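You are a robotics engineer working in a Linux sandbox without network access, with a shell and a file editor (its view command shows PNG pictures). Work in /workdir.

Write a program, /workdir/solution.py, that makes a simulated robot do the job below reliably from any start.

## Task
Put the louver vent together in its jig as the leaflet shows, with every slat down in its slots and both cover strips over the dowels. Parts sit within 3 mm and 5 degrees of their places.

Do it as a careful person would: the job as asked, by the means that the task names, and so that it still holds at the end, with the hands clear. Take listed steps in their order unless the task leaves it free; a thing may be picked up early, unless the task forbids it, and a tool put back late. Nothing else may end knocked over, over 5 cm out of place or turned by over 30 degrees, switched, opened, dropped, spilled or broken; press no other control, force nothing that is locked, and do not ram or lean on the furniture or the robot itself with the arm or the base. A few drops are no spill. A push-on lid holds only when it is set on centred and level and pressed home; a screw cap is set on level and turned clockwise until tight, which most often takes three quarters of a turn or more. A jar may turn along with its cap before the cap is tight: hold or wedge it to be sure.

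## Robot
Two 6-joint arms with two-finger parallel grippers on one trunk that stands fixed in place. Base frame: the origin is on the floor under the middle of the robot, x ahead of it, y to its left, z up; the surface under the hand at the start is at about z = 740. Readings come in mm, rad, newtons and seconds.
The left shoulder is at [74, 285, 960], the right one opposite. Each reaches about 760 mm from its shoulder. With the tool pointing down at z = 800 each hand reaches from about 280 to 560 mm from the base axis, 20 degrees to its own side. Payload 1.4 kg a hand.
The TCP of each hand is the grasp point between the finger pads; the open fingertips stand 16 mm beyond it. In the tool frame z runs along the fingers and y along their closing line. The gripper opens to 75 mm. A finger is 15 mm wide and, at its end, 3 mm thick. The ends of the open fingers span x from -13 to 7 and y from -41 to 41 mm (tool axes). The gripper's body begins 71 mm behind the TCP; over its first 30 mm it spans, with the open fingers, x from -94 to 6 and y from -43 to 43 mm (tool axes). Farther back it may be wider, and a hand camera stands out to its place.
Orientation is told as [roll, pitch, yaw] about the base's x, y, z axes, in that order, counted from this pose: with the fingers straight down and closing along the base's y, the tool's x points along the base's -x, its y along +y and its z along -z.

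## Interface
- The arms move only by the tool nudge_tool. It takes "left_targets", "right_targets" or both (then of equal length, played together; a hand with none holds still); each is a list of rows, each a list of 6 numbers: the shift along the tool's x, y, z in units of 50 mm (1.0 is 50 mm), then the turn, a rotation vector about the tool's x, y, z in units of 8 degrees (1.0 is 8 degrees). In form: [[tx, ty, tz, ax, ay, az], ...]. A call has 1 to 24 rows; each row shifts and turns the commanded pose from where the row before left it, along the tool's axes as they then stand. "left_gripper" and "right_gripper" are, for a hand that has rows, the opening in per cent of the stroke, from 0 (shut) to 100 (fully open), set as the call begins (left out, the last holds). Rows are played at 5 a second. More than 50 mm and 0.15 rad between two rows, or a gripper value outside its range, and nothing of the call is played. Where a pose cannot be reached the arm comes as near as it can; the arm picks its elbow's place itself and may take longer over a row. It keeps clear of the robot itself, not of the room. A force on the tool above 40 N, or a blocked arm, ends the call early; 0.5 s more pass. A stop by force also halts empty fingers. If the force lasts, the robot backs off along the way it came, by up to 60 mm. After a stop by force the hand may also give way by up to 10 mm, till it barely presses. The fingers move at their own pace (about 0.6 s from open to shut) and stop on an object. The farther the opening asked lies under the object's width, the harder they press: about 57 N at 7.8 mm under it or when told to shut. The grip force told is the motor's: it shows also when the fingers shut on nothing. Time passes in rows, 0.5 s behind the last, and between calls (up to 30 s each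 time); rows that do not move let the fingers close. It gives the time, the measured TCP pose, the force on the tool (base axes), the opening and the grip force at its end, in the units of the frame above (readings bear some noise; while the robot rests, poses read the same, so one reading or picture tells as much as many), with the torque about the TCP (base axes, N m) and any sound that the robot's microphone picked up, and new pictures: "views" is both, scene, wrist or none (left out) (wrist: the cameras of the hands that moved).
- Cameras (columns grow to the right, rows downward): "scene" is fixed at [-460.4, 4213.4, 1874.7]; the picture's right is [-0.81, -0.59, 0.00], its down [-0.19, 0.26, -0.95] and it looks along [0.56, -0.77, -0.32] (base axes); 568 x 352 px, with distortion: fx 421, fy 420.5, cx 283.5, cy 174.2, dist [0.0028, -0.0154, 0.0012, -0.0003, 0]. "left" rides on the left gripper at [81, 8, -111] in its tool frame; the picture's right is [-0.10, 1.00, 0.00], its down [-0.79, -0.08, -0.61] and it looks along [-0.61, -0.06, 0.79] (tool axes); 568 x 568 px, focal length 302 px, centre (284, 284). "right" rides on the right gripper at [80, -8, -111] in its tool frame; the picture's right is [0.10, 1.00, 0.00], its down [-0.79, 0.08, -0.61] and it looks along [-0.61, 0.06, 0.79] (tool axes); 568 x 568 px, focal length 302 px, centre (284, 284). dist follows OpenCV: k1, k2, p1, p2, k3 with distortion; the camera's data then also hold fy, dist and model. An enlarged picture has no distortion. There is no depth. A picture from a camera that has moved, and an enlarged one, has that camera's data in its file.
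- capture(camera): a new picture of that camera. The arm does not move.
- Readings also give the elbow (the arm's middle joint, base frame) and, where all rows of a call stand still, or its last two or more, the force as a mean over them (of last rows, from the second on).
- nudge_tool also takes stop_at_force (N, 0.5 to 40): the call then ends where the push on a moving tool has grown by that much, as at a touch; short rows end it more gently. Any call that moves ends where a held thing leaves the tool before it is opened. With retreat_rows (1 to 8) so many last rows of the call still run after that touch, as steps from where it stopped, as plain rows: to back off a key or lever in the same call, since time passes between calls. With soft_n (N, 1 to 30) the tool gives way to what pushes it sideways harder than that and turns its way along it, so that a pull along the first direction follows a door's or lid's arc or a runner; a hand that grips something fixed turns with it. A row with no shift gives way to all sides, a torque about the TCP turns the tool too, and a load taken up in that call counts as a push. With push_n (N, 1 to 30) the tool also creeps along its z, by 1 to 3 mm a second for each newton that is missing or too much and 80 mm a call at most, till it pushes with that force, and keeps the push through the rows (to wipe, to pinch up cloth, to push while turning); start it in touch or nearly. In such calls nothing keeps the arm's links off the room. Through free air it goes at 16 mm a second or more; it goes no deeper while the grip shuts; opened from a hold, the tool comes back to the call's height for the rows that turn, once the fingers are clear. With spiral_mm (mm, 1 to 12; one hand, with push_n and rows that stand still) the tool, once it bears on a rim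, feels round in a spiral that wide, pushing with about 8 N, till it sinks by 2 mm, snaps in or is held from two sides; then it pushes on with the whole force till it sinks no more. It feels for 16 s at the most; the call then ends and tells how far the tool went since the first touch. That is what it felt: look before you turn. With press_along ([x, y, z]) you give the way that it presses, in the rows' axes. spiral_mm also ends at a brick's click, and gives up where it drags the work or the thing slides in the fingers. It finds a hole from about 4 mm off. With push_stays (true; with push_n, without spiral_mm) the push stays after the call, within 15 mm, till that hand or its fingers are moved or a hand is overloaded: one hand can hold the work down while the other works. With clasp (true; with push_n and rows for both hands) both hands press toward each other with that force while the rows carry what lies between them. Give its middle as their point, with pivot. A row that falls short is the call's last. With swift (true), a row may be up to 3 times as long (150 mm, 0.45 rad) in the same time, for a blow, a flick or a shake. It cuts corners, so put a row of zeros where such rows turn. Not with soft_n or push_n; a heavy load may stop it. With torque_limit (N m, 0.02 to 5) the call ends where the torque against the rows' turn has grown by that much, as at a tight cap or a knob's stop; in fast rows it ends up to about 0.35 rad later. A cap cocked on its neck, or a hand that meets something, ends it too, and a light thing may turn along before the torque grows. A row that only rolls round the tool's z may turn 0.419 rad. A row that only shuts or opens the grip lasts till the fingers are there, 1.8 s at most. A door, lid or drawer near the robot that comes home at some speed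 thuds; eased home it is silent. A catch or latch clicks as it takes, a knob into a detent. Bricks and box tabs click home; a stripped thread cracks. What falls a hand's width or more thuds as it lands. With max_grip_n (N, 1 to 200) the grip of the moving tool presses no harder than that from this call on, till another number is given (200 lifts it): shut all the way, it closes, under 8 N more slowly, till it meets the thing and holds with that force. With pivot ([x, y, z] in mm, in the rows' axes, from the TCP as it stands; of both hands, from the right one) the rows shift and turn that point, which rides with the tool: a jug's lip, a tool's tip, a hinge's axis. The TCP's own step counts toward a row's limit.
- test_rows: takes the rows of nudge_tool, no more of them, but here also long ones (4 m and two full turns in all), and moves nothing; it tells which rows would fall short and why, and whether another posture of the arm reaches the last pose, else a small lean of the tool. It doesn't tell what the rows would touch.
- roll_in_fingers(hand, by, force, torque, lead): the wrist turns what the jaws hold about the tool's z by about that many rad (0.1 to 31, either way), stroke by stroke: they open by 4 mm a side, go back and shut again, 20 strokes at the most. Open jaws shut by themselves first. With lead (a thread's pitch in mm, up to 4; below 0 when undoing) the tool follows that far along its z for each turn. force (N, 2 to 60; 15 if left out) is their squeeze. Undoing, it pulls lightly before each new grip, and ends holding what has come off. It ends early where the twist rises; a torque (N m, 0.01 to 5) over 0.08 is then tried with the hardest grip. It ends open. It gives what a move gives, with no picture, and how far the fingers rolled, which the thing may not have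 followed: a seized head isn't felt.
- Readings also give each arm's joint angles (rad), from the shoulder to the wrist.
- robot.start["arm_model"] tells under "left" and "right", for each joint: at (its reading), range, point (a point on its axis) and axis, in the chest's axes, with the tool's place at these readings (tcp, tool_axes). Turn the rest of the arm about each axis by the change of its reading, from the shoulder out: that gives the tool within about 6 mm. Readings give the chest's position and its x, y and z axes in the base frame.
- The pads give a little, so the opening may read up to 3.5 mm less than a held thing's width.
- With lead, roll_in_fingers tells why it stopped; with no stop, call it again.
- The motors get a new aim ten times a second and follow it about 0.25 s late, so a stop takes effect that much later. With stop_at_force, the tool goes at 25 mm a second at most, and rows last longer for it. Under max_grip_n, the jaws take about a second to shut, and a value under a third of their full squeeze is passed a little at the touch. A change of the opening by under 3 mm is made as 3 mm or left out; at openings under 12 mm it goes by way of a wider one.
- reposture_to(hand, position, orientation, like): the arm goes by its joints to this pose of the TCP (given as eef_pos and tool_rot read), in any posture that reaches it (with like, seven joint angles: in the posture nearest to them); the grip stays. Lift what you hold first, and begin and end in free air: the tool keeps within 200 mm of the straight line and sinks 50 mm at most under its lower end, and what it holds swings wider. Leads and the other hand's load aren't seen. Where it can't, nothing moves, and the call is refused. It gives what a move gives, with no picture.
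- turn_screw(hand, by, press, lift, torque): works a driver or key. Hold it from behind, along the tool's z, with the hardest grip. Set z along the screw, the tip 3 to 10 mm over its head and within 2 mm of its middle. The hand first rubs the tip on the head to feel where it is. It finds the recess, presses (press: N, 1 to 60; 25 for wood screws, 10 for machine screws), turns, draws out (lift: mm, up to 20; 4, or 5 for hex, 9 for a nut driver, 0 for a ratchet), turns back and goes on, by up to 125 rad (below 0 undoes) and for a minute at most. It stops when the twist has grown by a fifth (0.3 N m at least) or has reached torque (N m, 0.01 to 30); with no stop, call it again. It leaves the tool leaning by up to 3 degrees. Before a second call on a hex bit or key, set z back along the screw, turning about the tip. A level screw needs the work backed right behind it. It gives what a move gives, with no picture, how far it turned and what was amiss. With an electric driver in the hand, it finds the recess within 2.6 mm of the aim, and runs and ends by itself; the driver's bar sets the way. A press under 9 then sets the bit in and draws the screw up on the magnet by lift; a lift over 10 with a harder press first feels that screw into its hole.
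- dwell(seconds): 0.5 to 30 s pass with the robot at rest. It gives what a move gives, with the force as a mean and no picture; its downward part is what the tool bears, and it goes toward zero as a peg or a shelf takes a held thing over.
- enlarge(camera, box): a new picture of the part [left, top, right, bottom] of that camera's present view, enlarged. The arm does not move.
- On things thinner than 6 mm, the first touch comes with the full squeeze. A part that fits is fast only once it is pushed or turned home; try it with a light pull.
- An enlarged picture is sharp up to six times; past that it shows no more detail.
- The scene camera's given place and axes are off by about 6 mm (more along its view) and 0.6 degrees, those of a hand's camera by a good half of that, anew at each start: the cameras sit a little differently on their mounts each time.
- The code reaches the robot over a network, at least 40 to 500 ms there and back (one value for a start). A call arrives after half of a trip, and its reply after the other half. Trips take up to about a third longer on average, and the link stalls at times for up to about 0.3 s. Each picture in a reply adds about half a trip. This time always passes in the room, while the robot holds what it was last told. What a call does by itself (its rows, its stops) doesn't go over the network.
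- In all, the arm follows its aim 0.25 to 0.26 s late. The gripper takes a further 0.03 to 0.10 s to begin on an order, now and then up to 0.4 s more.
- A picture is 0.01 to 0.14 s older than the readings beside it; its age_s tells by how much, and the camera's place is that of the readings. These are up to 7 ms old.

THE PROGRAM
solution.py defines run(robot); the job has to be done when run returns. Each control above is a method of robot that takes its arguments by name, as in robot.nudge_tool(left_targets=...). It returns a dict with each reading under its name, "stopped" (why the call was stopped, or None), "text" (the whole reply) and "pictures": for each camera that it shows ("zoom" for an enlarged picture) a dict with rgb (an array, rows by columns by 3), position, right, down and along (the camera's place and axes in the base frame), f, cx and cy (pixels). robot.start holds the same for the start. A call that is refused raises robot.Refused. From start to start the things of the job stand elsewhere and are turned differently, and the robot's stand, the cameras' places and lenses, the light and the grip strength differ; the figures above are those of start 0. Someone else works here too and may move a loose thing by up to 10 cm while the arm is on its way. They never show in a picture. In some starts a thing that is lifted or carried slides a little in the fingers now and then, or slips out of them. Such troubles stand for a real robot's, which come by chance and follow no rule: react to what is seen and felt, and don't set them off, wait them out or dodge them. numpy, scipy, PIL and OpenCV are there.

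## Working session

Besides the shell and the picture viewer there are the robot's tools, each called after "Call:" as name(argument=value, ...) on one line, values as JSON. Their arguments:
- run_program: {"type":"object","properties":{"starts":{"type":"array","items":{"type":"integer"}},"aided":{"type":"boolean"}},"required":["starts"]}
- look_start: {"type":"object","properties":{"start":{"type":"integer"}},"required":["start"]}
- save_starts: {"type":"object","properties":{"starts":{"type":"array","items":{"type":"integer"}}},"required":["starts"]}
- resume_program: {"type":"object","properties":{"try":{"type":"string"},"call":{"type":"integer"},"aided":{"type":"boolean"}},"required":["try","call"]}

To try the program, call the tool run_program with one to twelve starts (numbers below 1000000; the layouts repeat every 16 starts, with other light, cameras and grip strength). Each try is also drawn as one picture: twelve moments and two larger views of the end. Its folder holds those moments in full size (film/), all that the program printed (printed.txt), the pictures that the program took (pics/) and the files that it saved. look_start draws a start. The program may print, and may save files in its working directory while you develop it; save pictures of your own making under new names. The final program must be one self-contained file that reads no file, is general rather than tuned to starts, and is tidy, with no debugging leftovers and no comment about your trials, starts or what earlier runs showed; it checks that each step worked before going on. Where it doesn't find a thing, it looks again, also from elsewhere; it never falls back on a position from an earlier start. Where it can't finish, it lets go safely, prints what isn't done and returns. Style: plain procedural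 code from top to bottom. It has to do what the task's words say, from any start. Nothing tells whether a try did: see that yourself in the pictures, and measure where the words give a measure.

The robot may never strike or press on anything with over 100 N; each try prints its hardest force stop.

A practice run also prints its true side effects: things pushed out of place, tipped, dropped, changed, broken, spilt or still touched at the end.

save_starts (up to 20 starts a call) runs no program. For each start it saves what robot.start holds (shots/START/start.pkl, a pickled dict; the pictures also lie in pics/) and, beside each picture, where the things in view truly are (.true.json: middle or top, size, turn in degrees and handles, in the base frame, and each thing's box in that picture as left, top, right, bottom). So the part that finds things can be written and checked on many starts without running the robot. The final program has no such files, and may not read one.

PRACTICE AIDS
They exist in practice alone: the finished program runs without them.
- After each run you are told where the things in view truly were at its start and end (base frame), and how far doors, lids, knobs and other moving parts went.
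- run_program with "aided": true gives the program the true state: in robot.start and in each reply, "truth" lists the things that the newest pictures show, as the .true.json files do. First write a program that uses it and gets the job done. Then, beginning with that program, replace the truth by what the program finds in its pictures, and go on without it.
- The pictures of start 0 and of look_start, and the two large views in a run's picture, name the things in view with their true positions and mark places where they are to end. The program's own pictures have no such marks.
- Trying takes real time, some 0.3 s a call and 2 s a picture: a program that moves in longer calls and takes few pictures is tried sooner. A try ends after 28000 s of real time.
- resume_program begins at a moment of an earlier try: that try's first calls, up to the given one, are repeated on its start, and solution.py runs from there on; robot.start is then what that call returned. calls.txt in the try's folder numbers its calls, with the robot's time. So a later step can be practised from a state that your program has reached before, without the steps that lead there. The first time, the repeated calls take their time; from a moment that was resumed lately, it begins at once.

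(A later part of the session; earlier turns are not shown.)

```bash
cd /workdir && cat src/g_grasps.py src/h_job.py
```

```text
# ---------------------------------------------------------------- grasps and seats
# A grasp is the tool's pose in the part's frame. A seat's frame lies where the part's middle is to
# end, x along the part, y outward and z against the way in.

# Per kind: how deep the fingertips go, the off-centre distance that costs one point, the hover height.
HANDLING = {'near stile': (22, 50, 32), 'far stile': (22, 50, 32), 'rail': (22, 50, 42), 'strip': (20, 65, 36),
            'slat': (12, 45, 62), 'dowel': (14, 30, 55)}
EXTRA_LEG = 7.0


def symmetries(kind):
    if kind == 'dowel':
        roll, flip = grid(np.arange(0, 360, 15), (0, 180))
        return spin(x=roll) @ spin(z=flip)
    count = {'rail': 2, 'strip': 4, 'slat': 4}.get(kind, 1)
    return spin([0, 0, 180, 0], [0, 0, 0, 180], [0, 180, 0, 0])[:count]


def grasps(kind):
    """The grasps that differ by more than a symmetry, with their widths and costs."""
    depth, lever, _ = HANDLING[kind]
    x, y, z = MODEL[kind]['half']
    if kind == 'dowel':
        pitch = np.r_[np.arange(-60, 61, 15), np.tile([-105, -90, -75, 75, 90, 105], 2)]
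        offset = np.r_[np.full(9, x - depth / 2), np.repeat([x - 11, 0], 6)]
        pad = np.where(np.abs(pitch) > 70, 12, 16 - depth / 2)
        G = shift(offset) @ spin(y=pitch - 90) @ shift(1, 0, -pad)
        return G, np.full(len(G), 2 * y), np.minimum((pitch / 30) ** 2, 5)
    rolls = (0, 90) if len(symmetries(kind)) == 4 else (0, 90, 180, 270)
    flips = (0, 180) if len(symmetries(kind)) == 1 else (0,)
    roll, flip, offset, pitch = grid(rolls, flips, np.linspace(12 - x, x - 12, 15), (-45, -35, -24, -12, 0, 12, 24, 35))
    across, high = np.where(roll % 180, z, y), np.where(roll % 180, y, z)
    tips = high - np.minimum(depth, 2 * high - np.minimum(high / 2.4, 2.5)) + 7.7 * np.abs(np.sin(np.radians(pitch)))
    G = spin(x=roll) @ shift(offset, 0, tips) @ spin(z=flip) @ spin(y=180 + pitch) @ shift(0.7, 0, -16)
    return G, 2 * across, (offset / lever) ** 2 + (pitch / 35) ** 2 + 2.0 * (roll != 0)


def list_seats():
    """The seats in the jig's frame, in the leaflet's order, each with the points of others that it hangs on."""
    seats = {}

    def seat(title, kind, F, anchors=(), fit=np.eye(4)):
        anchors = [(seats[other], np.array(point, float)) for other, *point in anchors]
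        seats[title] = dict(title=title, kind=kind, frame=shift(z=BOARD) @ F, fit=fit, anchors=anchors, name=None)

    x, y = HOLE
    depths, sides = (('far', x), ('near', -x)), (('left', y), ('right', -y))
    for depth, X in depths:
        seat(depth + ' stile', depth + ' stile', shift(X, 0, 19) @ spin(z=-90 * np.sign(X)), fit=spin(z=180 * (X < 0)))
    for side, Y in sides:
        seat(side + ' rail', 'rail', shift(0, Y, 19) @ spin(z=180 * (Y < 0)), [(d + ' stile', X, Y, 30) for d, X in depths])
    for (side, Y), (depth, X) in itertools.product(sides, depths):
        seat(f'{depth} {side} dowel', 'dowel', shift(X, Y, 29), [(side + ' rail', X, Y, 50)], spin(y=-90))
    sunk = (19 - SLOT_FLOOR - 3 * np.sin(np.radians(SLANT))) / np.cos(np.radians(SLANT)) - 18
    for k, top in enumerate(SLOT_TOPS):
        seat(f'slat {k + 1} from the left', 'slat', shift(0, -top, 38) @ spin(x=SLANT) @ shift(0, -0.4, -sunk),
             [(d + ' stile', X, -top, 50) for d, X in depths])
    for depth, X in depths:
        seat(depth + ' strip', 'strip', shift(X, 0, 44) @ spin(z=-90 * np.sign(X)),
             [(f'{depth} {side} dowel', X, Y, 68) for side, Y in sides])
    return list(seats.values())


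def seat_frame(seat):
    """A seat's frame in the room, moved with the parts that it hangs on."""
    F = seat['frame']
    moves = [put(NODE[other['name']]['T'] @ inv(other['frame'] @ other['fit']), [point])[0] - point
             for other, point in seat['anchors']]
    if moves:
        F = shift(*np.mean(moves, 0)[:2]) @ F
    if len(moves) == 2:
        span = seat['anchors'][1][1] - seat['anchors'][0][1]
        F = frame(F[:3, 3], turn(UP * np.cross(span, moves[1] - moves[0])[2] / (span @ span)) @ F[:3, :3])
    return pose('jig') @ F


def leans(kind):
    """How a part may stand off its seat when it is let go, and what that costs."""
    if kind == 'slat':
        return shift(z=np.array([1.5, 10, 18, 26])), np.array([0, 1, 2, 3])
    roll = np.array([0] if kind == 'dowel' else [0, -3, 3, -6, 6, -9, 9])
    _, y, z = MODEL[kind]['half']
    return shift(z=y * np.abs(np.sin(np.radians(roll))) - z) @ spin(x=roll) @ shift(z=z), np.abs(roll) / 2.5


def back_off(T, mm, aloft):
    """A tool pose drawn back: straight up from a part that lies, along the fingers from one aloft."""
    return T @ shift(z=-mm) if aloft else shift(z=mm) @ T


def reach_cost(hand, *tools):
    room = np.min([solve(hand, T)[1] for T in tools], 0)
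    return np.where(room > 0, 2 * np.exp(-np.maximum(room, 0) / 8), np.inf)


def best_holds(hand, tools, away, costs, widths, spares, bodies, others=None):
    """For each grasp (first axis) its cheapest variant that the arm reaches with free open fingers."""
    best, variant, opening = np.full(len(tools), np.inf), np.zeros(len(tools), int), np.zeros(len(tools))
    g, v = np.nonzero(costs < np.inf)
    costs = costs[g, v] + reach_cost(hand, tools[g, v], away[g, v])
    queue = np.argsort(costs)
    for _ in range(12):
        queue = queue[costs[queue] < np.minimum(best[g[queue]], best.min() + 10)]
        batch, queue = queue[:150], queue[150:]
        for width, (spare, extra) in itertools.product(np.unique(widths[g[batch]]), spares):
            k = batch[(widths[g[batch]] == width) & (costs[batch] + extra < best[g[batch]])]
            wide = min(width + spare, STROKE)
            a = solve(hand, np.array([tools[g[k], v[k]], away[g[k], v[k]]]))[0]
            for n, free in zip(k, clearance(balls(hand, a, wide), bodies, others).min(0)):
                total = costs[n] + extra + max(3.5 - free, 0)
                if free > 0.2 and total < best[g[n]]:
                    best[g[n]], variant[g[n]], opening[g[n]] = total, v[n], wide
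    return best, variant, opening


def ways_to_take(hand, name, G, widths, costs):
    """Per grasp: the cost, the tool's pose in the part's frame before the fingers shut, and the opening.

    A far bar may be taken askew: it comes square to the pads as they shut."""
    kind, T, aloft = NODE[name]['kind'], pose(name), NODE[name]['parent'] in HANDS
    square = aloft or kind in ('slat', 'dowel')
    rolls, yaws = ([0], [0]) if square else ([0, -8, 8, -16, 16, -23, 23, -30, 30], [0, -14, 14, -28, 28])
    s, roll, yaw = grid(np.arange(len(symmetries(kind))), rolls, yaws)
    tools = T @ symmetries(kind)[s] @ G[:, None]
    costs = np.where(aloft | (tools[..., 2, 2] < -0.3), costs[:, None] + np.abs(roll) / 5.5 + np.abs(yaw) / 8, np.inf)
    pads = frame(put(tools, [(-3, 0, 8)])[..., 0, :]) @ spin(z=np.degrees(np.arctan2(T[1, 0], T[0, 0])))
    tools = pads @ shift(z=np.abs(roll) / 7) @ spin(z=yaw) @ spin(x=roll) @ inv(pads) @ tools
    bodies = obstacles() + [(T, kind)] * aloft
    others = present_balls(OTHER[hand], False) if aloft else None
    spares = ((20, 0), (28, 0.2), (37, 0.4), (13, 0.8), (7, 2.5))
    cost, v, opening = best_holds(hand, tools, back_off(tools, 35, aloft), costs, widths, spares, bodies, others)
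    return cost, inv(T) @ tools[np.arange(len(G)), v], opening


def ways_to_seat(hand, name, seat, G, widths, costs):
    """Per grasp: the cost, the part's pose in the seat's frame as it is let go, and the opening."""
    kind, F = NODE[name]['kind'], seat_frame(seat)
    M, extra = leans(kind)
    m, s = grid(np.arange(len(M)), np.arange(len(symmetries(kind))))
    parts = M[m] @ seat['fit'] @ symmetries(kind)[s]
    tools = F @ parts @ G[:, None]
    away = F @ shift(z=HANDLING[kind][2] - 12 - M[m, 2, 3]) @ parts @ G[:, None]
    costs = np.where(tools[..., 2, 2] < -0.2, costs[:, None] + extra[m], np.inf)
    cost, v, opening = best_holds(hand, tools, away, costs, widths, ((16, 0), (9, 0.4)), obstacles([name]))
    return cost, parts[v], opening


def self_clear(kind, G, widths):
    """True where the hand's body and camera keep clear of the part that it holds."""
    body = np.concatenate([put(G, PALM_BALLS[:, :3]), np.tile(PALM_BALLS[:, 3:], (len(G), 1, 1))], -1)
    return clearance(body + (0, 0, 2000, 0), [(shift(z=2000), kind)]) > 3


def find_stopover(name, G, widths, giver, before, taker, after, aloft):
    """A leg to a place on the table or in the air from which a second grasp gets the part to its seat."""
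    rng, kind, count = JOB['rng'], NODE[name]['kind'], 30000
    S, bodies = symmetries(kind), obstacles([name])
    i, j = (rng.choice(len(G), count, p=unit(np.exp((c.min() - c) / 6)) ** 2) for c in (before, after))
    if aloft:
        T = frame(rng.uniform((240, -160, 850), (470, 160, 930), (count, 3)), Rotation.random(count, rng).as_matrix())
    else:
        height = TABLE + MODEL[kind]['half'][2]
        places = vacant(name, rng.uniform((220, -450, 0), (680, 450, 360), (count, 3)), np.eye(4), height)
        T, i, j = level_pose(places, height), i[:len(places)], j[:len(places)]
    give, take = T @ G[i], T @ S[rng.integers(len(S), size=len(T))] @ G[j]
    costs = before[i] + after[j] + reach_cost(giver, give, back_off(give, 45, aloft))
    k = np.flatnonzero(costs < np.inf)
    costs = costs[k] + reach_cost(taker, take[k], back_off(take[k], 45, aloft))
    costs += EXTRA_LEG + aloft + np.linalg.norm(T[k, :3, 3] - pose(name)[:3, 3], axis=1) / 250
    if aloft:
        rough = np.vstack([PALM_BALLS[6::3], (0, 0, 8, 9), (-30, 0, -30, 25)])
        apart = np.linalg.norm(put(give[k], rough[:, :3])[:, :, None] - put(take[k], rough[:, :3])[:, None], axis=-1)
        costs[(apart - rough[:, 3] - rough[:, 3:]).min((1, 2)) < 15] = np.inf
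    for cost, n in zip(np.sort(costs[costs < np.inf])[:200], k[np.argsort(costs)]):
        giving = balls(giver, solve(giver, give[n])[0], widths[i[n]] + 16)
        taking = balls(taker, solve(taker, take[n])[0], widths[j[n]] + 20)
        loaded = balls(giver, solve(giver, shift(z=16 * (not aloft)) @ give[n])[0], widths[i[n]], (kind, inv(G[i[n]])))
        if (clearance(loaded, bodies) > (30 if aloft else 15)
                and clearance(np.vstack([giving, taking]), bodies) > (30 if aloft else 2)
                and (not aloft or clearance(taking, [], giving) > 10)):
            return [dict(cost=cost, hand=giver, grasp=i[n], stopover=T[n], aloft=aloft)]
    return []


def plan_leg(name, seat):
    """The next leg of a part's way to its seat: which hand takes it how, and where it goes."""
    kind, holder = NODE[name]['kind'], NODE[name]['parent']
    G, widths, costs = grasps(kind)
    costs = np.where(self_clear(kind, G, widths), costs, np.inf)
    if holder in HANDS:
        G, widths, costs = np.vstack([G, [inv(NODE[name]['T'])]]), np.r_[widths, ARM[holder]['width']], np.r_[costs, np.inf]
    takes, puts, legs = {}, {}, []
    for hand in HANDS:
        own = np.where(np.arange(len(G)) == len(G) - 1, 0, np.inf)
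        takes[hand] = (own,) if hand == holder else ways_to_take(hand, name, G, widths, costs + 5 * (holder in HANDS))
        puts[hand] = ways_to_seat(hand, name, seat, G, widths, takes[hand][0])
        legs.append(dict(cost=puts[hand][0].min(), hand=hand, grasp=puts[hand][0].argmin()))
    if min(leg['cost'] for leg in legs) > EXTRA_LEG + 2:
        after = {hand: ways_to_seat(hand, name, seat, G, widths, costs)[0] for hand in HANDS}
        for giver, taker, aloft in itertools.product(HANDS, HANDS, (True, False)):
            least = takes[giver][0].min() + after[taker].min() + EXTRA_LEG
            if least < min(leg['cost'] for leg in legs) and (giver != taker if aloft else kind not in ('slat', 'dowel')):
                legs += find_stopover(name, G, widths, giver, takes[giver][0], taker, after[taker], aloft)
    leg = min(legs, key=lambda leg: leg['cost'])
    if np.isinf(leg['cost']):
        raise Setback('no way to take it was found')
    hand, g = leg['hand'], leg['grasp']
    leg.update(name=name, grasp=G[g], width=widths[g], part=puts[hand][1][g], release=puts[hand][2][g])
    if hand != holder:
        leg.update(approach=takes[hand][1][g], opening=takes[hand][2][g])
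    return leg


# ---------------------------------------------------------------- taking and placing
# The way into each seat, in the seat's frame: rows of x, then y and z of the end that goes in first
# and y and z of the other end. Each part feels along what it meets, so the rows overshoot a little.

STILE_WAY = (168, [(4, -4, 32, -4, 32), (4, -4, 18, -4, 28), (4, -4, 7, -4, 18), (-3.5, -4, 7, -4, 18),
                   (-3.5, -4, 6.5, -4, 6.5), (0, 3.5, 6, 3.5, 6), (0, 1.5, 0, 1.5, 0)])
WAY_IN = {
    'near stile': STILE_WAY, 'far stile': STILE_WAY,
    'rail': (82, [(3.5, 4, 45, 4, 45), (3.5, 4, 26, 4, 33), (3.5, 4, 14.5, 4, 23), (-3.5, 4, 14.5, 4, 23),
                  (-3.5, 4, 14, 4, 14), (0, -3.5, 14, -3.5, 14), (0, -1, 0, -1, 0)]),
    'dowel': (100, [(0, 0, 55, 0, 55), (0, 0, 44, 0, 44), (0, 0, 32, 0, 32), (0, 0, 0, 0, 0)]),
    'slat': (87, [(3.5, 14, 58, 14, 58), (3.5, 5, 45, 5, 56), (3.5, -1.4, 37, 3, 48), (-3, -1.5, 36, 3, 47),
                  (-3, -1.5, 35, 3, 42.5), (-3, -1.5, 34, -1.5, 36), (0, -0.5, 26, -0.5, 26), (0, 0, 0, 0, 0)]),
    'strip': (149, [(0, 0, 36, 0, 36), (0, 0, 26, 0, 26), (0, 0, 14, 0, 14), (0, 0, 0, 0, 0)])}
PADS = shift(-3, 0, 8)


def way_in(kind, lift, mirrored):
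    half, rows = WAY_IN[kind]
    x, y1, z1, y2, z2 = np.array(rows, float).T
    z1, z2, sign = np.maximum(z1 - lift, 0), np.maximum(z2 - lift, 0), -1 if mirrored else 1
    slope = sign * np.degrees(0.5 / half)
    return shift(sign * x, (y1 + y2) / 2, (z1 + z2) / 2) @ spin(0, slope * (z1 - z2), slope * (y2 - y1))


def borne_out(tally, least=0.42):
    return support(tally) > least and tally[1, 0] + 1.5 > 0.8 * least * tally[1, 1]


def refit(name, views, doubts, about=np.eye(4), loose=None):
    """Fit a thing anew, allowing it more and more to have moved. True if the views bear a fit out."""
    saved, best = snapshot(), (0, None)
    for k, doubt in enumerate(doubts):
        loosen(loose or name, doubt, about)
        tally = sum(measure_all(view, [name])[name] for view in views)
        if borne_out(tally) and credit(tally) - 0.03 * k > best[0]:
            best = credit(tally) - 0.03 * k, snapshot()
        restore(saved)
        if best[0] > 0.7:
            break
    if best[1]:
        restore(best[1])
    take_reading(views[-1]['reply'])
    return bool(best[1])


def refit_in_hand(name, views):
    """A held part can slide on the pads and swing about them."""
    doubts = [spread((mm, 0.1, mm), (0.2, degrees, 0.2)) for mm, degrees in ((0.7, 0.7), (4, 4), (14, 12))]
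    return refit(name, views, doubts, inv(NODE[name]['T']) @ PADS)


def views_on(hand, name, points=()):
    """This hand's view as it stands, enlarged too if the part is small in it; its neighbours are fitted."""
    views = [take_view(hand)]
    neighbours(name, views[0])
    for view in close_view(views[0], np.vstack([marks(name), *points])):
        neighbours(name, view)
        views = [view]
    return views


def forget(name):
    """Take a thing as lost; a slat or dowel that stood in its holder is lost with it."""
    holder = NODE[name]['parent']
    NODE[holder if holder in ('comb', 'block') else name]['known'] = False


def let_go(hand, width):
    """Open the fingers; the part is then taken to be where they held it."""
    name = ARM[hand]['holds']
    set_node(name, 'jig', inv(pose('jig')) @ pose(name), spread(1, 0.5))
    ARM[hand]['holds'] = None
    set_grip(hand, max(width, 13))


def take(leg):
    """Look at the part from just over it, grip it and lift it."""
    hand, name = leg['hand'], leg['name']
    holder = NODE[name]['parent']
    aloft = holder in HANDS
    go(hand, back_off(pose(name) @ leg['approach'], 70, aloft), leg['opening'])
    views = views_on(hand, name)
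    if aloft:
        there = refit_in_hand(name, views)
    else:
        there = refit(name, views, [spread(0.7, 0.3), spread(3, 1.5)], loose=holder if holder != 'jig' else name)
    if not there:
        if not aloft:
            forget(name)
        raise Setback(f'the {name} was not where it had been')
    settle(hand, within_reach(hand, back_off(pose(name) @ leg['approach'], 30, aloft)))
    glide(hand, [pose(name) @ leg['approach']], 5, shake=2)
    set_grip(hand, 0)
    if ARM[hand]['width'] < leg['width'] - 4.2:
        set_grip(hand, leg['opening'])
        glide(hand, [back_off(pose(hand), 60, aloft)])
        if not aloft:
            forget(name)
        raise Setback(f'the fingers missed the {name}')
    askew = min(gap(leg['approach'], S @ leg['grasp'])[1] for S in symmetries(NODE[name]['kind'])) / 10
    set_node(name, hand, inv(leg['grasp']), spread(0.3, 0.5))
    loosen(name, spread((1.5 + askew, 0, 1.5 + askew), (0.5, 1 + askew, 0.3)), leg['grasp'] @ PADS)
    ARM[hand]['holds'] = name
    if aloft:
        ARM[holder]['holds'] = None
        set_grip(holder, ARM[holder]['width'] + 20)
        glide(holder, [back_off(pose(holder), 55, True)])
    else:
        glide(hand, [back_off(pose(hand), 25, False)], 4, jiggle=1)
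        settle(hand, within_reach(hand, back_off(pose(name) @ leg['grasp'], 35, False)))
    refit_in_hand(name, [take_view(hand)])


def leave(leg):
    """Bring the held part to its stopover: hold it out to the other hand, or set it on the table."""
    hand, name = leg['hand'], leg['name']
    T = leg['stopover'] @ leg['grasp']
    if leg['aloft']:
        go(hand, T)
        settle(hand, T)
        return
    go(hand, back_off(T, 40, False))
    refit_in_hand(name, [view_of(OTHER[hand], [marks(name)])])
    T = leg['stopover'] @ inv(NODE[name]['T'])
    settle(hand, back_off(T, 20, False))
    glide(hand, [back_off(T, -8, False)], 3)
    let_go(hand, leg['width'] + 18)
    glide(hand, [back_off(T, 60, False)])


def surroundings(seat):
    """Points of the jig and of the seated parts close to a seat."""
    points = np.vstack([put(pose(n), MODEL[NODE[n]['kind']]['edges'][:, :3]) for n in ['jig'] + JOB['seated']])
    local = put(inv(seat_frame(seat) @ seat['fit']), points)
    near = np.flatnonzero((np.abs(local) < MODEL[seat['kind']]['half'] + 25).all(1) & (points[:, 2] > TABLE + BOARD + 5))
    return points[near[::len(near) // 60 + 1]]


def off_seat(name, seat, part=None):
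    """How far the two ends of a part lie from their places, in the seat's axes."""
    half = MODEL[seat['kind']]['half'][0]
    ends = triple([-half, half], 0, 0)
    have = put(inv(seat_frame(seat)) @ pose(name), ends)
    want = put(seat['fit'] if part is None else part, ends)
    return min((have - want, have[::-1] - want), key=np.linalg.norm)


def put_in(leg, seat, attempt):
    """Carry the held part over its seat, work it in while the other hand watches, and let go."""
    hand, name, part, kind = leg['hand'], leg['name'], leg['part'], seat['kind']
    way = way_in(kind, part[2, 3] if kind == 'slat' else 0, attempt % 2)

    def tool(offset):
        return seat_frame(seat) @ offset @ part @ inv(NODE[name]['T'])

    go(hand, tool(way[0]))
    settle(hand, tool(way[0]))
    around = surroundings(seat)
    go(OTHER[hand], choose_view(OTHER[hand], [marks(name), around], JOB['eyes']), 0)
    JOB['eyes'].append(pose(OTHER[hand] + ' camera')[:3, 3])
    if not refit_in_hand(name, views_on(OTHER[hand], name, [around]) + views_on(hand, name, [around])):
        raise Setback(f'the {name} was not seen in the hand')
    settle(hand, tool(way[1]), 4, 5)
    glide(hand, tool(way[2:]), 1.5, jiggle=1 + 0.4 * attempt)
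    press = 7 if kind in ('near stile', 'far stile', 'rail') else 4 * (kind != 'slat')
    glide(hand, [tool(shift(z=-press) @ way[-1])], 2, shake=2)
    for depth, jiggle in ((10, 3), (18, 5)):
        if off_seat(name, seat, part)[:, 2].max() > 2.5:
            glide(hand, [tool(shift(z=-depth)), tool(shift(z=-press) @ way[-1])], 0.8, shake=2, jiggle=jiggle)
    refit_in_hand(name, views_on(OTHER[hand], name, [around]))
    if off_seat(name, seat, part)[:, 2].max() > (8 if kind in ('slat', 'dowel', 'strip') else 4):
        glide(hand, [tool(way[1]), tool(way[0])], 3, jiggle=1.5)
        raise Setback(f'the {name} did not go in')
    out = seat_frame(seat)[:3, 2]
    let_go(hand, leg['release'])
    glide(hand, [frame(out * 25) @ pose(hand), frame(out * 35 + UP * 30) @ pose(hand)], 6)


def push_home(hand, name, seat):
    """Press a part that stands too high down into its seat with the shut fingertips."""
    F, half = seat_frame(seat), MODEL[seat['kind']]['half']
    top, high = (np.abs(seat['fit'][2, :3]) @ half), off_seat(name, seat)[:, 2]
    along = 0 if seat['kind'] == 'dowel' else np.clip((high[1] - high[0]) / 10, -0.6, 0.6) * half[0]
    R = pose(hand)[:3, :3]
    tip = min(triple([-8.4, 7], 0, 16), key=lambda corner: F[:3, 2] @ R @ corner) if abs(R[:, 0] @ F[:3, 2]) > 0.1 else (0, 0, 16)
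    over, down = (frame(put(F, [(along, 0, top + z)])[0] - R @ tip, R) for z in (high.max() + 10, -5))
    set_grip(hand, 0)
    settle(hand, over, 4)
    glide(hand, [down], 1.5, shake=2, jiggle=0.7)
    glide(hand, [over, back_off(over, 40, False)], 6)


def check_seat(hand, name, seat):
    """Look whether a part that was let go sits in its seat, and press it home if it stands proud."""
    for _ in range(3):
        views = views_on(OTHER[hand], name, [surroundings(seat)]) + views_on(hand, name)
        F = seat_frame(seat)
        set_node(name, 'jig', inv(pose('jig')) @ F @ seat['fit'], spread(0.5, 0.2))
        tilt = np.degrees(1 / MODEL[seat['kind']]['half'][0])
        doubts = [spread((mm, mm, z), (2 * mm, tilt * z / 2, tilt * mm)) for mm, z in ((0.7, 0.7), (1.5, 8), (3, 22))]
        if not refit(name, views, doubts, inv(seat['fit'])):
            forget(name)
            raise Setback(f'the {name} was not seen in its seat')
        off = off_seat(name, seat)
        if np.abs(off[:, :2]).max() > 4:
            break
        if off[:, 2].max() < 2:
            return
        push_home(hand, name, seat)
    raise Setback(f'the {name} is off its seat')


# ---------------------------------------------------------------- the job

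def next_leg(seat):
    """Plan for the part of this kind that is in a hand, astray or else the handiest."""
    spare = [n for n, node in NODE.items() if node['kind'] == seat['kind'] and n not in JOB['seated']]
    held = [n for n in spare if NODE[n]['parent'] in HANDS]
    for name in [] if held else spare:
        while not known(name):
            search(name if NODE[name]['parent'] == 'jig' else NODE[name]['parent'])
    astray = [n for n in spare if NODE[n]['parent'] == 'jig']
    legs, why = [], None
    for name in held or astray or sorted({spare[0], spare[-1]}):
        try:
            legs.append(plan_leg(name, seat))
        except Setback as setback:
            why = setback
    if not legs:
        raise why
    return min(legs, key=lambda leg: leg['cost'])


def notice_drops():
    for hand in HANDS:
        name = ARM[hand]['holds']
        if name and ARM[hand]['width'] < 1.2:
            let_go(hand, 0)
            forget(name)


def fill(seat):
    """Get a part into this seat. Gives None, or why it could not be done."""
    setbacks, JOB['eyes'] = [], []
    for _ in range(24):
        try:
            notice_drops()
            leg = next_leg(seat)
            if 'approach' in leg:
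                take(leg)
            elif 'stopover' in leg:
                leave(leg)
            else:
                put_in(leg, seat, len(JOB['eyes']))
                check_seat(leg['hand'], leg['name'], seat)
                seat['name'] = leg['name']
                JOB['seated'].append(leg['name'])
                return None
        except Setback as setback:
            setbacks.append(setback)
            if len(setbacks) > 7:
                break
    return setbacks[-1] if setbacks else 'it took too many steps'


def run(robot):
    JOB.update(robot=robot, seated=[])
    build_models()
    start_filter(robot.start)
    for hand in HANDS:
        measure_fingers(make_view(hand, robot.start['pictures'][hand]))
    survey()
    for seat in list_seats():
        why = fill(seat)
        if why:
            print(f'Not done: the {seat["title"]} and what follows it; {why}.')
            break
    for hand in HANDS:
        go(hand, park_pose(hand))
```

```bash
cd /workdir && cat src/a_head.py src/b_models.py src/c_filter.py
```

```text
"""Put the louver vent together in its jig.

The hand cameras measure everything. Edge models of the parts are fitted to each picture, and one
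Kalman filter holds the poses of the parts together with the errors of both arms. Grasps, views and
paths are chosen from the arm model. Lengths are in mm, poses are 4 x 4 matrices in the base frame.
"""
import itertools

import cv2
import numpy as np
from scipy.ndimage import gaussian_filter1d
from scipy.sparse.csgraph import dijkstra
from scipy.spatial import ConvexHull
from scipy.spatial.distance import cdist
from scipy.spatial.transform import Rotation

HANDS = ('left', 'right')
OTHER = {'left': 'right', 'right': 'left'}
TABLE = 740.0
STROKE = 75.0
UP = np.array([0.0, 0.0, 1.0])

JOB = {}      # the robot, the filter's covariance and the random generator
ARM = {}      # per hand: its build, its errors, its last reading and its command
NODE = {}     # per frame in the filter: its parent, its pose there and its place in the covariance
MODEL = {}    # per kind of thing: edges, solids and size


# ---------------------------------------------------------------- poses

def unit(v):
    v = np.asarray(v, float)
    return v / np.maximum(np.linalg.norm(v, axis=-1, keepdims=True), 1e-12)


def turn(v):
    v = np.asarray(v, float)
    return Rotation.from_rotvec(v.reshape(-1, 3)).as_matrix().reshape(v.shape + (3,))


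def frame(p=(0, 0, 0), R=np.eye(3)):
    p, R = np.asarray(p, float), np.asarray(R, float)
    T = np.zeros(np.broadcast_shapes(p.shape[:-1], R.shape[:-2]) + (4, 4))
    T[..., :3, :3], T[..., :3, 3], T[..., 3, 3] = R, p, 1
    return T


def triple(x, y, z):
    return np.stack(np.broadcast_arrays(x, y, z), -1).astype(float)


def shift(x=0, y=0, z=0):
    return frame(triple(x, y, z))


def spin(x=0, y=0, z=0):
    """A pure turn by a rotation vector in degrees."""
    return frame(R=turn(np.radians(triple(x, y, z))))


def inv(T):
    R = np.swapaxes(T[..., :3, :3], -1, -2)
    return frame(-(R @ T[..., :3, 3:])[..., 0], R)


def put(T, points):
    return np.asarray(points, float) @ np.swapaxes(T[..., :3, :3], -1, -2) + T[..., None, :3, 3]


def twist(d):
    return frame(d[..., :3], turn(d[..., 3:]))


def untwist(T):
    return np.r_[T[:3, 3], Rotation.from_matrix(T[:3, :3]).as_rotvec()]


def adjoint(T):
    R = T[:3, :3]
    return np.block([[R, np.cross(T[:3, 3], R.T).T], [np.zeros((3, 3)), R]])


def gap(A, B):
    """Distance in mm and angle in degrees between two poses."""
    d = untwist(inv(A) @ B)
    return np.linalg.norm(d[:3]), np.degrees(np.linalg.norm(d[3:]))


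def spread(mm, degrees):
    return np.r_[np.broadcast_to(mm, 3), np.radians(np.broadcast_to(degrees, 3))]


def grid(*axes):
    return [g.ravel() for g in np.meshgrid(*axes, indexing='ij')]


# ---------------------------------------------------------------- arm model

def learn_arm(start, hand):
    """Read the link lengths and joint ranges from the robot's own description."""
    told = start['arm_model'][hand]
    used = [0, 1, 3, 4, 5, 6]
    points = np.array(told['point'])[used] + start['chest position']
    axes = unit(np.array(told['axis'])[used])
    T = frame(np.add(told['tcp'], start['chest position']),
              Rotation.from_matrix(np.array(told['tool_axes']).T).as_matrix())
    wrist = points[5] + axes[5] * ((points[4] - points[5]) @ axes[5])
    arm = ARM[hand] = dict(
        base=points[0] * [1, 1, 0],
        shoulder=(np.linalg.norm(points[1, :2] - points[0, :2]), points[1, 2]),
        links=np.linalg.norm(np.diff(np.vstack([points[1:4], wrist]), axis=0), axis=1),
        wrist=put(inv(T), [wrist])[0], errors=np.zeros(12), holds=None)
    at = angles(hand, T)[0]
    sign = np.sign((forward(hand, at)[2] * axes).sum(1))
    ends = at[:, None] + sign[:, None] * (np.array(told['range'])[used] - np.array(told['at'])[used, None])
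    arm['low'], arm['high'] = ends.min(1), ends.max(1)


def angles(hand, T):
    """Joint angles for tool poses, and by how many mm the arm could still stretch."""
    arm = ARM[hand]
    upper, fore, last = arm['links']
    x, y, z = T[..., :3, 0], T[..., :3, 1], T[..., :3, 2]
    wrist = T[..., :3, 3] + T[..., :3, :3] @ arm['wrist'] - arm['base']
    out = unit(wrist * [1, 1, 0])
    side = np.cross(UP, out)
    lean = np.arcsin(np.clip((z * side).sum(-1), -1, 1))
    dip = np.pi / 2 - np.arctan2((z * out).sum(-1), -z[..., 2])
    r = (wrist * out).sum(-1) - arm['shoulder'][0] - last * np.cos(dip)
    h = wrist[..., 2] - arm['shoulder'][1] + last * np.sin(dip)
    span = np.hypot(r, h)
    bend = np.arccos(np.clip((span ** 2 - upper ** 2 - fore ** 2) / (2 * upper * fore), -1, 1))
    lift = -np.arctan2(h, r) - np.arctan2(fore * np.sin(bend), upper + fore * np.cos(bend))
    roll = np.arctan2((x * side).sum(-1), (y * side).sum(-1))
    a = np.stack([np.arctan2(out[..., 1], out[..., 0]), lift, bend, dip - lift - bend, lean, roll], -1)
    return a, upper + fore - span


def forward(hand, a):
    """Tool pose, a point on each joint's axis and those axes, for joint angles."""
    arm = ARM[hand]
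    out = triple(np.cos(a[..., 0]), np.sin(a[..., 0]), 0)
    side = np.cross(UP, out)
    points = [arm['base'] + 0 * out, arm['base'] + out * arm['shoulder'][0] + UP * arm['shoulder'][1]]
    for k, length in enumerate(arm['links']):
        dip = a[..., 1:k + 2].sum(-1, keepdims=True)
        link = out * np.cos(dip) - UP * np.sin(dip)
        points.append(points[-1] + length * link)
    lean, roll = a[..., 4:5], a[..., 5:6]
    z = link * np.cos(lean) + side * np.sin(lean)
    across = side * np.cos(lean) - link * np.sin(lean)
    y = across * np.cos(roll) - np.cross(across, z) * np.sin(roll)
    R = np.stack([np.cross(y, z), y, z], -1)
    axes = np.stack([UP + 0 * out, side, side, side, np.cross(link, side), z], -2)
    return frame(points[-1] - R @ arm['wrist'], R), np.stack(points + points[-1:], -2), axes


def weight_torques(hand, a):
    """Rough torque of the arm's own weight on each joint, in N m."""
    T, points, axes = forward(hand, a)
    centres = [(points[..., k, :] + points[..., k + 1, :]) / 2 for k in (1, 2, 3, 4)]
    centres.append(put(T, [(-25, 0, -85)])[..., 0, :])
    torques = np.zeros(a.shape)
    for k, (centre, kg) in enumerate(zip(centres, (1.3, 1.0, 0.45, 0.4, 0.75))):
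        moment = np.cross(centre[..., None, :] - points, -UP * kg * 0.00981)
        torques[..., :k + 2] += (moment * axes).sum(-1)[..., :k + 2]
    return torques


def joint_errors(hand, a):
    errors = ARM[hand]['errors']
    return errors[:6] + errors[6:] * weight_torques(hand, a)


def true_pose(hand, a):
    """Where the tool truly is when the joints read a; also the joints' points and axes."""
    base = NODE[hand + ' base']['T']
    T, points, axes = forward(hand, a + joint_errors(hand, a))
    return base @ T @ NODE[hand + ' play']['T'], put(base, points), axes @ base[:3, :3].T


def solve(hand, T):
    """The joint readings that truly put the tool at T, and the room left to the arm's limits."""
    arm = ARM[hand]
    a, stretch = angles(hand, inv(NODE[hand + ' base']['T']) @ T @ inv(NODE[hand + ' play']['T']))
    a = a - joint_errors(hand, a)
    upper, fore = arm['links'][:2]
    span = np.sqrt(upper ** 2 + fore ** 2 + 2 * upper * fore * np.cos(np.maximum(a[..., 2], 0)))
    limits = 100 * np.minimum(a - arm['low'], arm['high'] - a)[..., [0, 1, 3, 4, 5]].min(-1) - 6
    folded = 100 * (arm['high'][2] - a[..., 2]) - 10
    return a, np.minimum(np.minimum(stretch, upper + fore - span) - 5, np.minimum(limits, folded))


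# ---------------------------------------------------------------- shapes of the things
# A part's frame lies in its middle, x along it and z up as it sits in the vent. The jig's frame
# lies on the table, x away from the robot and y to the left.

BOARD = 12.6                   # the jig's floor over the table
STOP = (121.0, 169.0, 12.8)    # inner faces of the red stops, and their height
PAD = (81.0, 129.0, 3.0)       # the raised middle of the jig
HOLE = (101.0, 149.0)          # the dowels' places
SLANT = 40.0                   # of the slots from upright, in degrees
SLOT_TOPS = -92.3 + 30.54 * np.arange(8)
SLOT_WIDTH = 9.2               # along the stile
SLOT_FLOOR = -13.6
# Sections of a finger: height in the tool frame, its back edge and its thickness.
FINGER = np.array([(16, -8.4, 1.6), (6, -17.5, 3.3), (0, -21.6, 4.4), (-10.7, -28.2, 6.3), (-26, -38, 12.6),
                   (-36, -55, 20), (-45, -73, 25), (-57, -94, 28)])
FINGER_FRONT = 7.0


def hull(points):
    planes = ConvexHull(np.array(points, float)).equations
    return planes[np.unique(np.round(planes, 4), axis=0, return_index=True)[1]]


def corners(half):
    return np.array(list(itertools.product((-1, 1), repeat=3))) * half


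def block(xs, ys, zs):
    return hull(list(itertools.product(xs, ys, zs)))


def line(a, b, n, weight=1.0):
    """Edge samples: rows of place, direction and weight."""
    a, b = np.array(a, float), np.array(b, float)
    inset = 1 / max(np.linalg.norm(b - a), 4)
    t = inset + (1 - 2 * inset) * (np.arange(n) + 0.5) / n
    return np.c_[a + t[:, None] * (b - a), np.tile(unit(b - a), (n, 1)), np.full(n, weight)]


def loop(points, counts, weight=1.0):
    return np.vstack([line(points[k], points[(k + 1) % len(points)], n, weight)
                      for k, n in enumerate(counts) if n])


def rim(x, y, z, counts, weight=1.0):
    return loop([(x, y, z), (-x, y, z), (-x, -y, z), (x, -y, z)], counts * 2, weight)


def ring(x, z, radius):
    t = np.arange(12) * np.pi / 6
    return np.c_[triple(x + radius * np.cos(t), radius * np.sin(t), z), triple(-np.sin(t), np.cos(t), 0), 1 + 0 * t]


def bar(half, along, across):
    x, y, z = half
    edges = [rim(x, y, h, [along, across]) for h in (z, -z)]
    edges += [line((a, b, -z), (a, b, z), max(2, int(z / 3))) for a in (-x, x) for b in (-y, y)]
    return edges, [block((-x, x), (-y, y), (-z, z))]


def jig_shape():
    x, y, height = STOP
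    edges, solids = [], []
    for sx, sy in itertools.product((-1, 1), repeat=2):
        outline = np.array([(x, y), (x - 60.5, y), (x - 60.5, y + 17), (x + 17, y + 17),
                            (x + 17, y - 50.5), (x, y - 50.5)]) * (sx, sy)
        heights = (BOARD, BOARD + height)
        edges += [loop([(*p, z) for p in outline], [6, 3, 8, 8, 3, 6]) for z in heights]
        edges += [line((*p, heights[0]), (*p, heights[1]), 2) for p in outline[1:]]
        solids += [block(outline[[1, 3], 0], outline[[1, 3], 1], heights),
                   block(outline[[3, 5], 0], outline[[3, 5], 1], heights)]
    for x, y, z in ((*PAD[:2], BOARD + PAD[2]), (141.8, 190.0, BOARD)):
        edges.append(rim(x, y, z, [10, 16], 0.5))
        solids.append(block((-x, x), (-y, y), (0, z - 0.5)))
    return edges, solids


def stile_shape(side):
    """The slots open toward side * y and their tops lean toward +x."""
    out, face, back = -19 * side, 19 * side, 9 * side
    lean = (19 - SLOT_FLOOR) * np.tan(np.radians(SLANT))
    edges = [line((-130, out, 19), (130, out, 19), 26)]
    edges += [line((-168, y, -19), (168, y, -19), 16, 0.5) for y in (out, face)]
    solids = [block((-168, 168), (out, back), (-19, 0)), block((-130, 130), (out, back), (-19, 19)),
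              block((-168, 168), (out, face), (-19, SLOT_FLOOR))]
    for s in (-1, 1):
        edges += [line((130 * s, out, 19), (130 * s, face, 19), 6), ring(HOLE[1] * s, 0, 5),
                  loop([(130 * s, out, 0), (168 * s, out, 0), (168 * s, face, 0), (130 * s, face, 0)], [5, 6, 5, 0])]
        for y in (out, face):
            edges += [line((130 * s, y, 0), (130 * s, y, 19), 3), line((168 * s, y, -19), (168 * s, y, 0), 3)]
        solids.append(block((130 * s, 168 * s), (out, face), (-19, 0)))
    for a, b in zip(SLOT_TOPS - SLOT_WIDTH / 2, SLOT_TOPS + SLOT_WIDTH / 2):
        edges += [loop([(a, face, 19), (a, back, 19), (b, back, 19), (b, face, 19)], [2, 2, 2, 0]),
                  loop([(a, face, 19), (a - lean, face, SLOT_FLOOR), (b - lean, face, SLOT_FLOOR), (b, face, 19)],
                       [4, 1, 4, 0])]
    for a, b in zip(np.r_[-130, SLOT_TOPS + SLOT_WIDTH / 2], np.r_[SLOT_TOPS - SLOT_WIDTH / 2, 130]):
        edges.append(line((a, face, 19), (b, face, 19), 3))
        section = [(x, 19) for x in (a, b)] + [(x - lean * (abs(x) < 130), SLOT_FLOOR) for x in (a, b)]
        solids.append(hull([(x, y, z) for x, z in section for y in (back, face)]))
    return edges, solids


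def rail_shape():
    edges = [rim(120, 19, 19, [24, 6])]
    for s in (-1, 1):
        edges += [ring(HOLE[0] * s, 19, 5), line((-81.7, 19 * s, -19), (81.7, 19 * s, -19), 10, 0.5),
                  loop([(81.7 * s, -19, 0), (120 * s, -19, 0), (120 * s, 19, 0), (81.7 * s, 19, 0)], [4, 4, 4, 0])]
        for y in (-19, 19):
            edges += [line((81.7 * s, y, 0), (81.7 * s, y, -19), 3), line((120 * s, y, 19), (120 * s, y, 0), 3)]
    return edges, [block((-120, 120), (-19, 19), (0, 19)), block((-81.7, 81.7), (-19, 19), (-19, 19))]


def dowel_shape():
    """Its outline as seen from +z; the model is turned about x to face each camera."""
    edges = [line((-27, y, 0), (27, y, 0), 14) for y in (-5, 5)]
    return edges, [block((-29, 29), (-3.5, 3.5), (-3.5, 3.5))]


def leaflet_shape():
    foot, top = [(x, y, -132.5) for x in (-210, 210) for y in (-96.5, 96.5)], [(-210, 0, 132.5), (210, 0, 132.5)]
    edges = [line(foot[k], foot[k + 2], 40) for k in (0, 1)]
    edges += [line(p, top[k // 2], 24) for k, p in enumerate(foot)]
    return edges, [hull(foot + top)]


def finger_points(side):
    return np.array([(x, side * y, z) for z, back, thick in FINGER for x in (back, FINGER_FRONT) for y in (0, thick)])


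def finger_shape(side):
    """Its edges are those that the hand's own camera sees against the room when it is open."""
    outer = [(FINGER_FRONT, side * thick, z) for z, back, thick in FINGER[:5]]
    inner = [(back, 0, z) for z, back, thick in FINGER[:5]]
    edges = [line(row[k], row[k + 1], 4) for row in (outer, inner) for k in range(4)]
    edges.append(line((FINGER_FRONT, -side, 16), (FINGER_FRONT, 2.6 * side, 16), 2))
    points = finger_points(side)
    return edges, [hull(points[:16]), hull(points[12:])]


def build_models():
    strip = bar((168, 17, 6), 28, 5)
    strip[0].extend(ring(HOLE[1] * s, z, 5.6) for s in (-1, 1) for z in (-6, 6))
    palm = [block((-94, 8), (-62, 62), (-101, -55)), block((-90, 2), (-46, 46), (-215, -100)),
            block((0, 102), (-24, 24), (-138, -102))]
    trunk = [block((-200, 122), (-545, 545), (700, 846))]
    shapes = {
        'jig': (jig_shape(), (142, 190, BOARD)),
        'near stile': (stile_shape(1), (168, 19, 19)),
        'far stile': (stile_shape(-1), (168, 19, 19)),
        'rail': (rail_shape(), (120, 19, 19)),
        'strip': (strip, (168, 17, 6)),
        'slat': (bar((91.5, 3, 18), 18, 2), (91.5, 3, 18)),
        'dowel': (dowel_shape(), (29, 5, 5)),
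        'comb': (bar((70, 112, 10), 6, 8), (70, 112, 10)),
        'block': (bar((90, 19, 11), 16, 4), (90, 19, 11)),
        'leaflet': (leaflet_shape(), (210, 96.5, 132.5)),
        'finger+': (finger_shape(1), (94, 28, 57)),
        'finger-': (finger_shape(-1), (94, 28, 57)),
        'palm': (([np.zeros((0, 7))], palm), (102, 62, 215)),
        'trunk': (([np.zeros((0, 7))], trunk), (122, 545, 846)),
    }
    for kind, ((edges, solids), half) in shapes.items():
        most = max(len(s) for s in solids)
        padded = [np.pad(s, ((0, most - len(s)), (0, 0)), 'edge') for s in solids]
        MODEL[kind] = dict(edges=np.vstack(edges), solids=np.array(padded), half=np.array(half, float))


# ---------------------------------------------------------------- the filter
# Each node is a frame that hangs on a parent: the floor (None), a hand or another node. Its error
# is a twist in its own axes. A hand's true pose follows from its reading and the arm's errors.

PLAY = spread(0.8, 0.14)       # what the arm's error model leaves over at any one posture


def new_states(sigmas):
    P = JOB['P']
    JOB['P'] = np.pad(P, (0, len(sigmas)))
    at = slice(len(P), len(P) + len(sigmas))
    JOB['P'][at, at] = np.diag(np.square(sigmas))
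    return at


def set_node(name, parent, T, sigmas, kind=None):
    """Make a node, or start it afresh, at the pose T in its parent's frame."""
    if name not in NODE:
        NODE[name] = dict(at=new_states(sigmas), kind=kind)
    at, P = NODE[name]['at'], JOB['P']
    P[at], P[:, at] = 0, 0
    P[at, at] = np.diag(np.square(sigmas))
    NODE[name].update(parent=parent, T=T, known=True)


def loosen(name, sigmas, about=np.eye(4)):
    """Add doubt to a node, told in a frame that has the given pose in the node's own."""
    at, root = NODE[name]['at'], adjoint(about) * sigmas
    JOB['P'][at, at] += root @ root.T


def start_filter(start):
    JOB.update(P=np.zeros((0, 0)), rng=np.random.default_rng(1))
    for hand in HANDS:
        learn_arm(start, hand)
        ARM[hand].update(read=reading(start, hand), command=reading(start, hand), bias=np.zeros(6),
                         at=new_states([0.035] * 6 + [0, 0.002, 0.003, 0.025, 0.025, 0.02]))
        set_node(hand + ' base', None, np.eye(4), np.zeros(6))
        loosen(hand + ' base', spread(6, 1.2), frame(ARM[hand]['base'] + UP * ARM[hand]['shoulder'][1]))
        set_node(hand + ' play', None, np.eye(4), PLAY)
        mount = inv(ARM[hand]['read']) @ camera_pose(start['pictures'][hand])
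        set_node(hand + ' camera', hand, mount, spread(3, 0.45))
    take_reading(start)


def reading(reply, hand):
    R = Rotation.from_euler('xyz', reply[hand + '_tool_rot']).as_matrix() @ np.diag([-1.0, 1.0, -1.0])
    return frame(reply[hand + '_eef_pos'], R)


def camera_pose(picture):
    axes = np.c_[picture['right'], picture['down'], picture['along']]
    return frame(picture['position'], Rotation.from_matrix(axes).as_matrix())


def take_reading(reply):
    """Follow the arms to their new readings; the farther one went, the less its play is known."""
    JOB['reply'] = {key: value for key, value in reply.items() if key != 'pictures'}
    for hand in HANDS:
        arm, play = ARM[hand], NODE[hand + ' play']
        T = reading(reply, hand)
        mm, degrees = gap(arm['read'], T)
        keep = np.exp(-mm / 250 - degrees / 45)
        play['T'] = twist(keep * untwist(play['T']))
        JOB['P'][play['at']] *= keep
        JOB['P'][:, play['at']] *= keep
        loosen(hand + ' play', PLAY * np.sqrt(1 - keep ** 2))
        arm.update(read=T, angles=angles(hand, T)[0], width=reply[hand + '_width'], true=None)


def tool_state(hand):
    arm = ARM[hand]
    if arm['true'] is None:
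        T, points, axes = true_pose(hand, arm['angles'])
        joints = np.c_[np.cross(points, axes), axes].T
        arm['true'] = T, np.c_[joints, joints * weight_torques(hand, arm['angles'])]
    return arm['true']


def pose(name):
    if name is None:
        return np.eye(4)
    if name in HANDS:
        return tool_state(name)[0]
    return pose(NODE[name]['parent']) @ NODE[name]['T']


def influence(name):
    """How a frame's pose in the room moves with each state of the filter."""
    if name is None:
        return np.zeros((6, len(JOB['P'])))
    if name in HANDS:
        B = influence(name + ' base')
        B[:, NODE[name + ' play']['at']] = adjoint(pose(name))
        B[:, ARM[name]['at']] = tool_state(name)[1]
        return B
    B = influence(NODE[name]['parent'])
    B[:, NODE[name]['at']] += adjoint(pose(name))
    return B


def relation(name, other, offset=np.eye(4)):
    """How the twist of a frame against another moves with the states, in the first one's axes."""
    return adjoint(inv(pose(name) @ offset)) @ (influence(name) - influence(other))


def absorb(A, H, g, floor):
    """Take in a measurement of the twist A x, given by its information H and gradient g."""
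    P = JOB['P']
    PA = P @ A.T
    K = PA @ np.linalg.inv(np.eye(6) + H @ (A @ PA + np.diag(floor ** 2)))
    dx = K @ g
    P -= K @ H @ PA.T
    JOB['P'] = (P + P.T) / 2
    for node in NODE.values():
        node['T'] = node['T'] @ twist(dx[node['at']])
    for arm in ARM.values():
        arm.update(errors=arm['errors'] + dx[arm['at']], true=None)


def snapshot():
    return JOB['P'].copy(), {k: dict(v) for k, v in NODE.items()}, {k: dict(v) for k, v in ARM.items()}


def restore(saved):
    JOB['P'] = saved[0].copy()
    for table, kept in zip((NODE, ARM), saved[1:]):
        table.clear()
        table.update({k: dict(v) for k, v in kept.items()})


def known(name):
    return name is None or name in HANDS or NODE[name]['known'] and known(NODE[name]['parent'])


def things():
    return [name for name, node in NODE.items() if node['kind'] and known(name)]


def family(name):
    """A thing and what stands in it."""
    return [name] + [n for n, node in NODE.items() if node['parent'] == name and node['known']]
```

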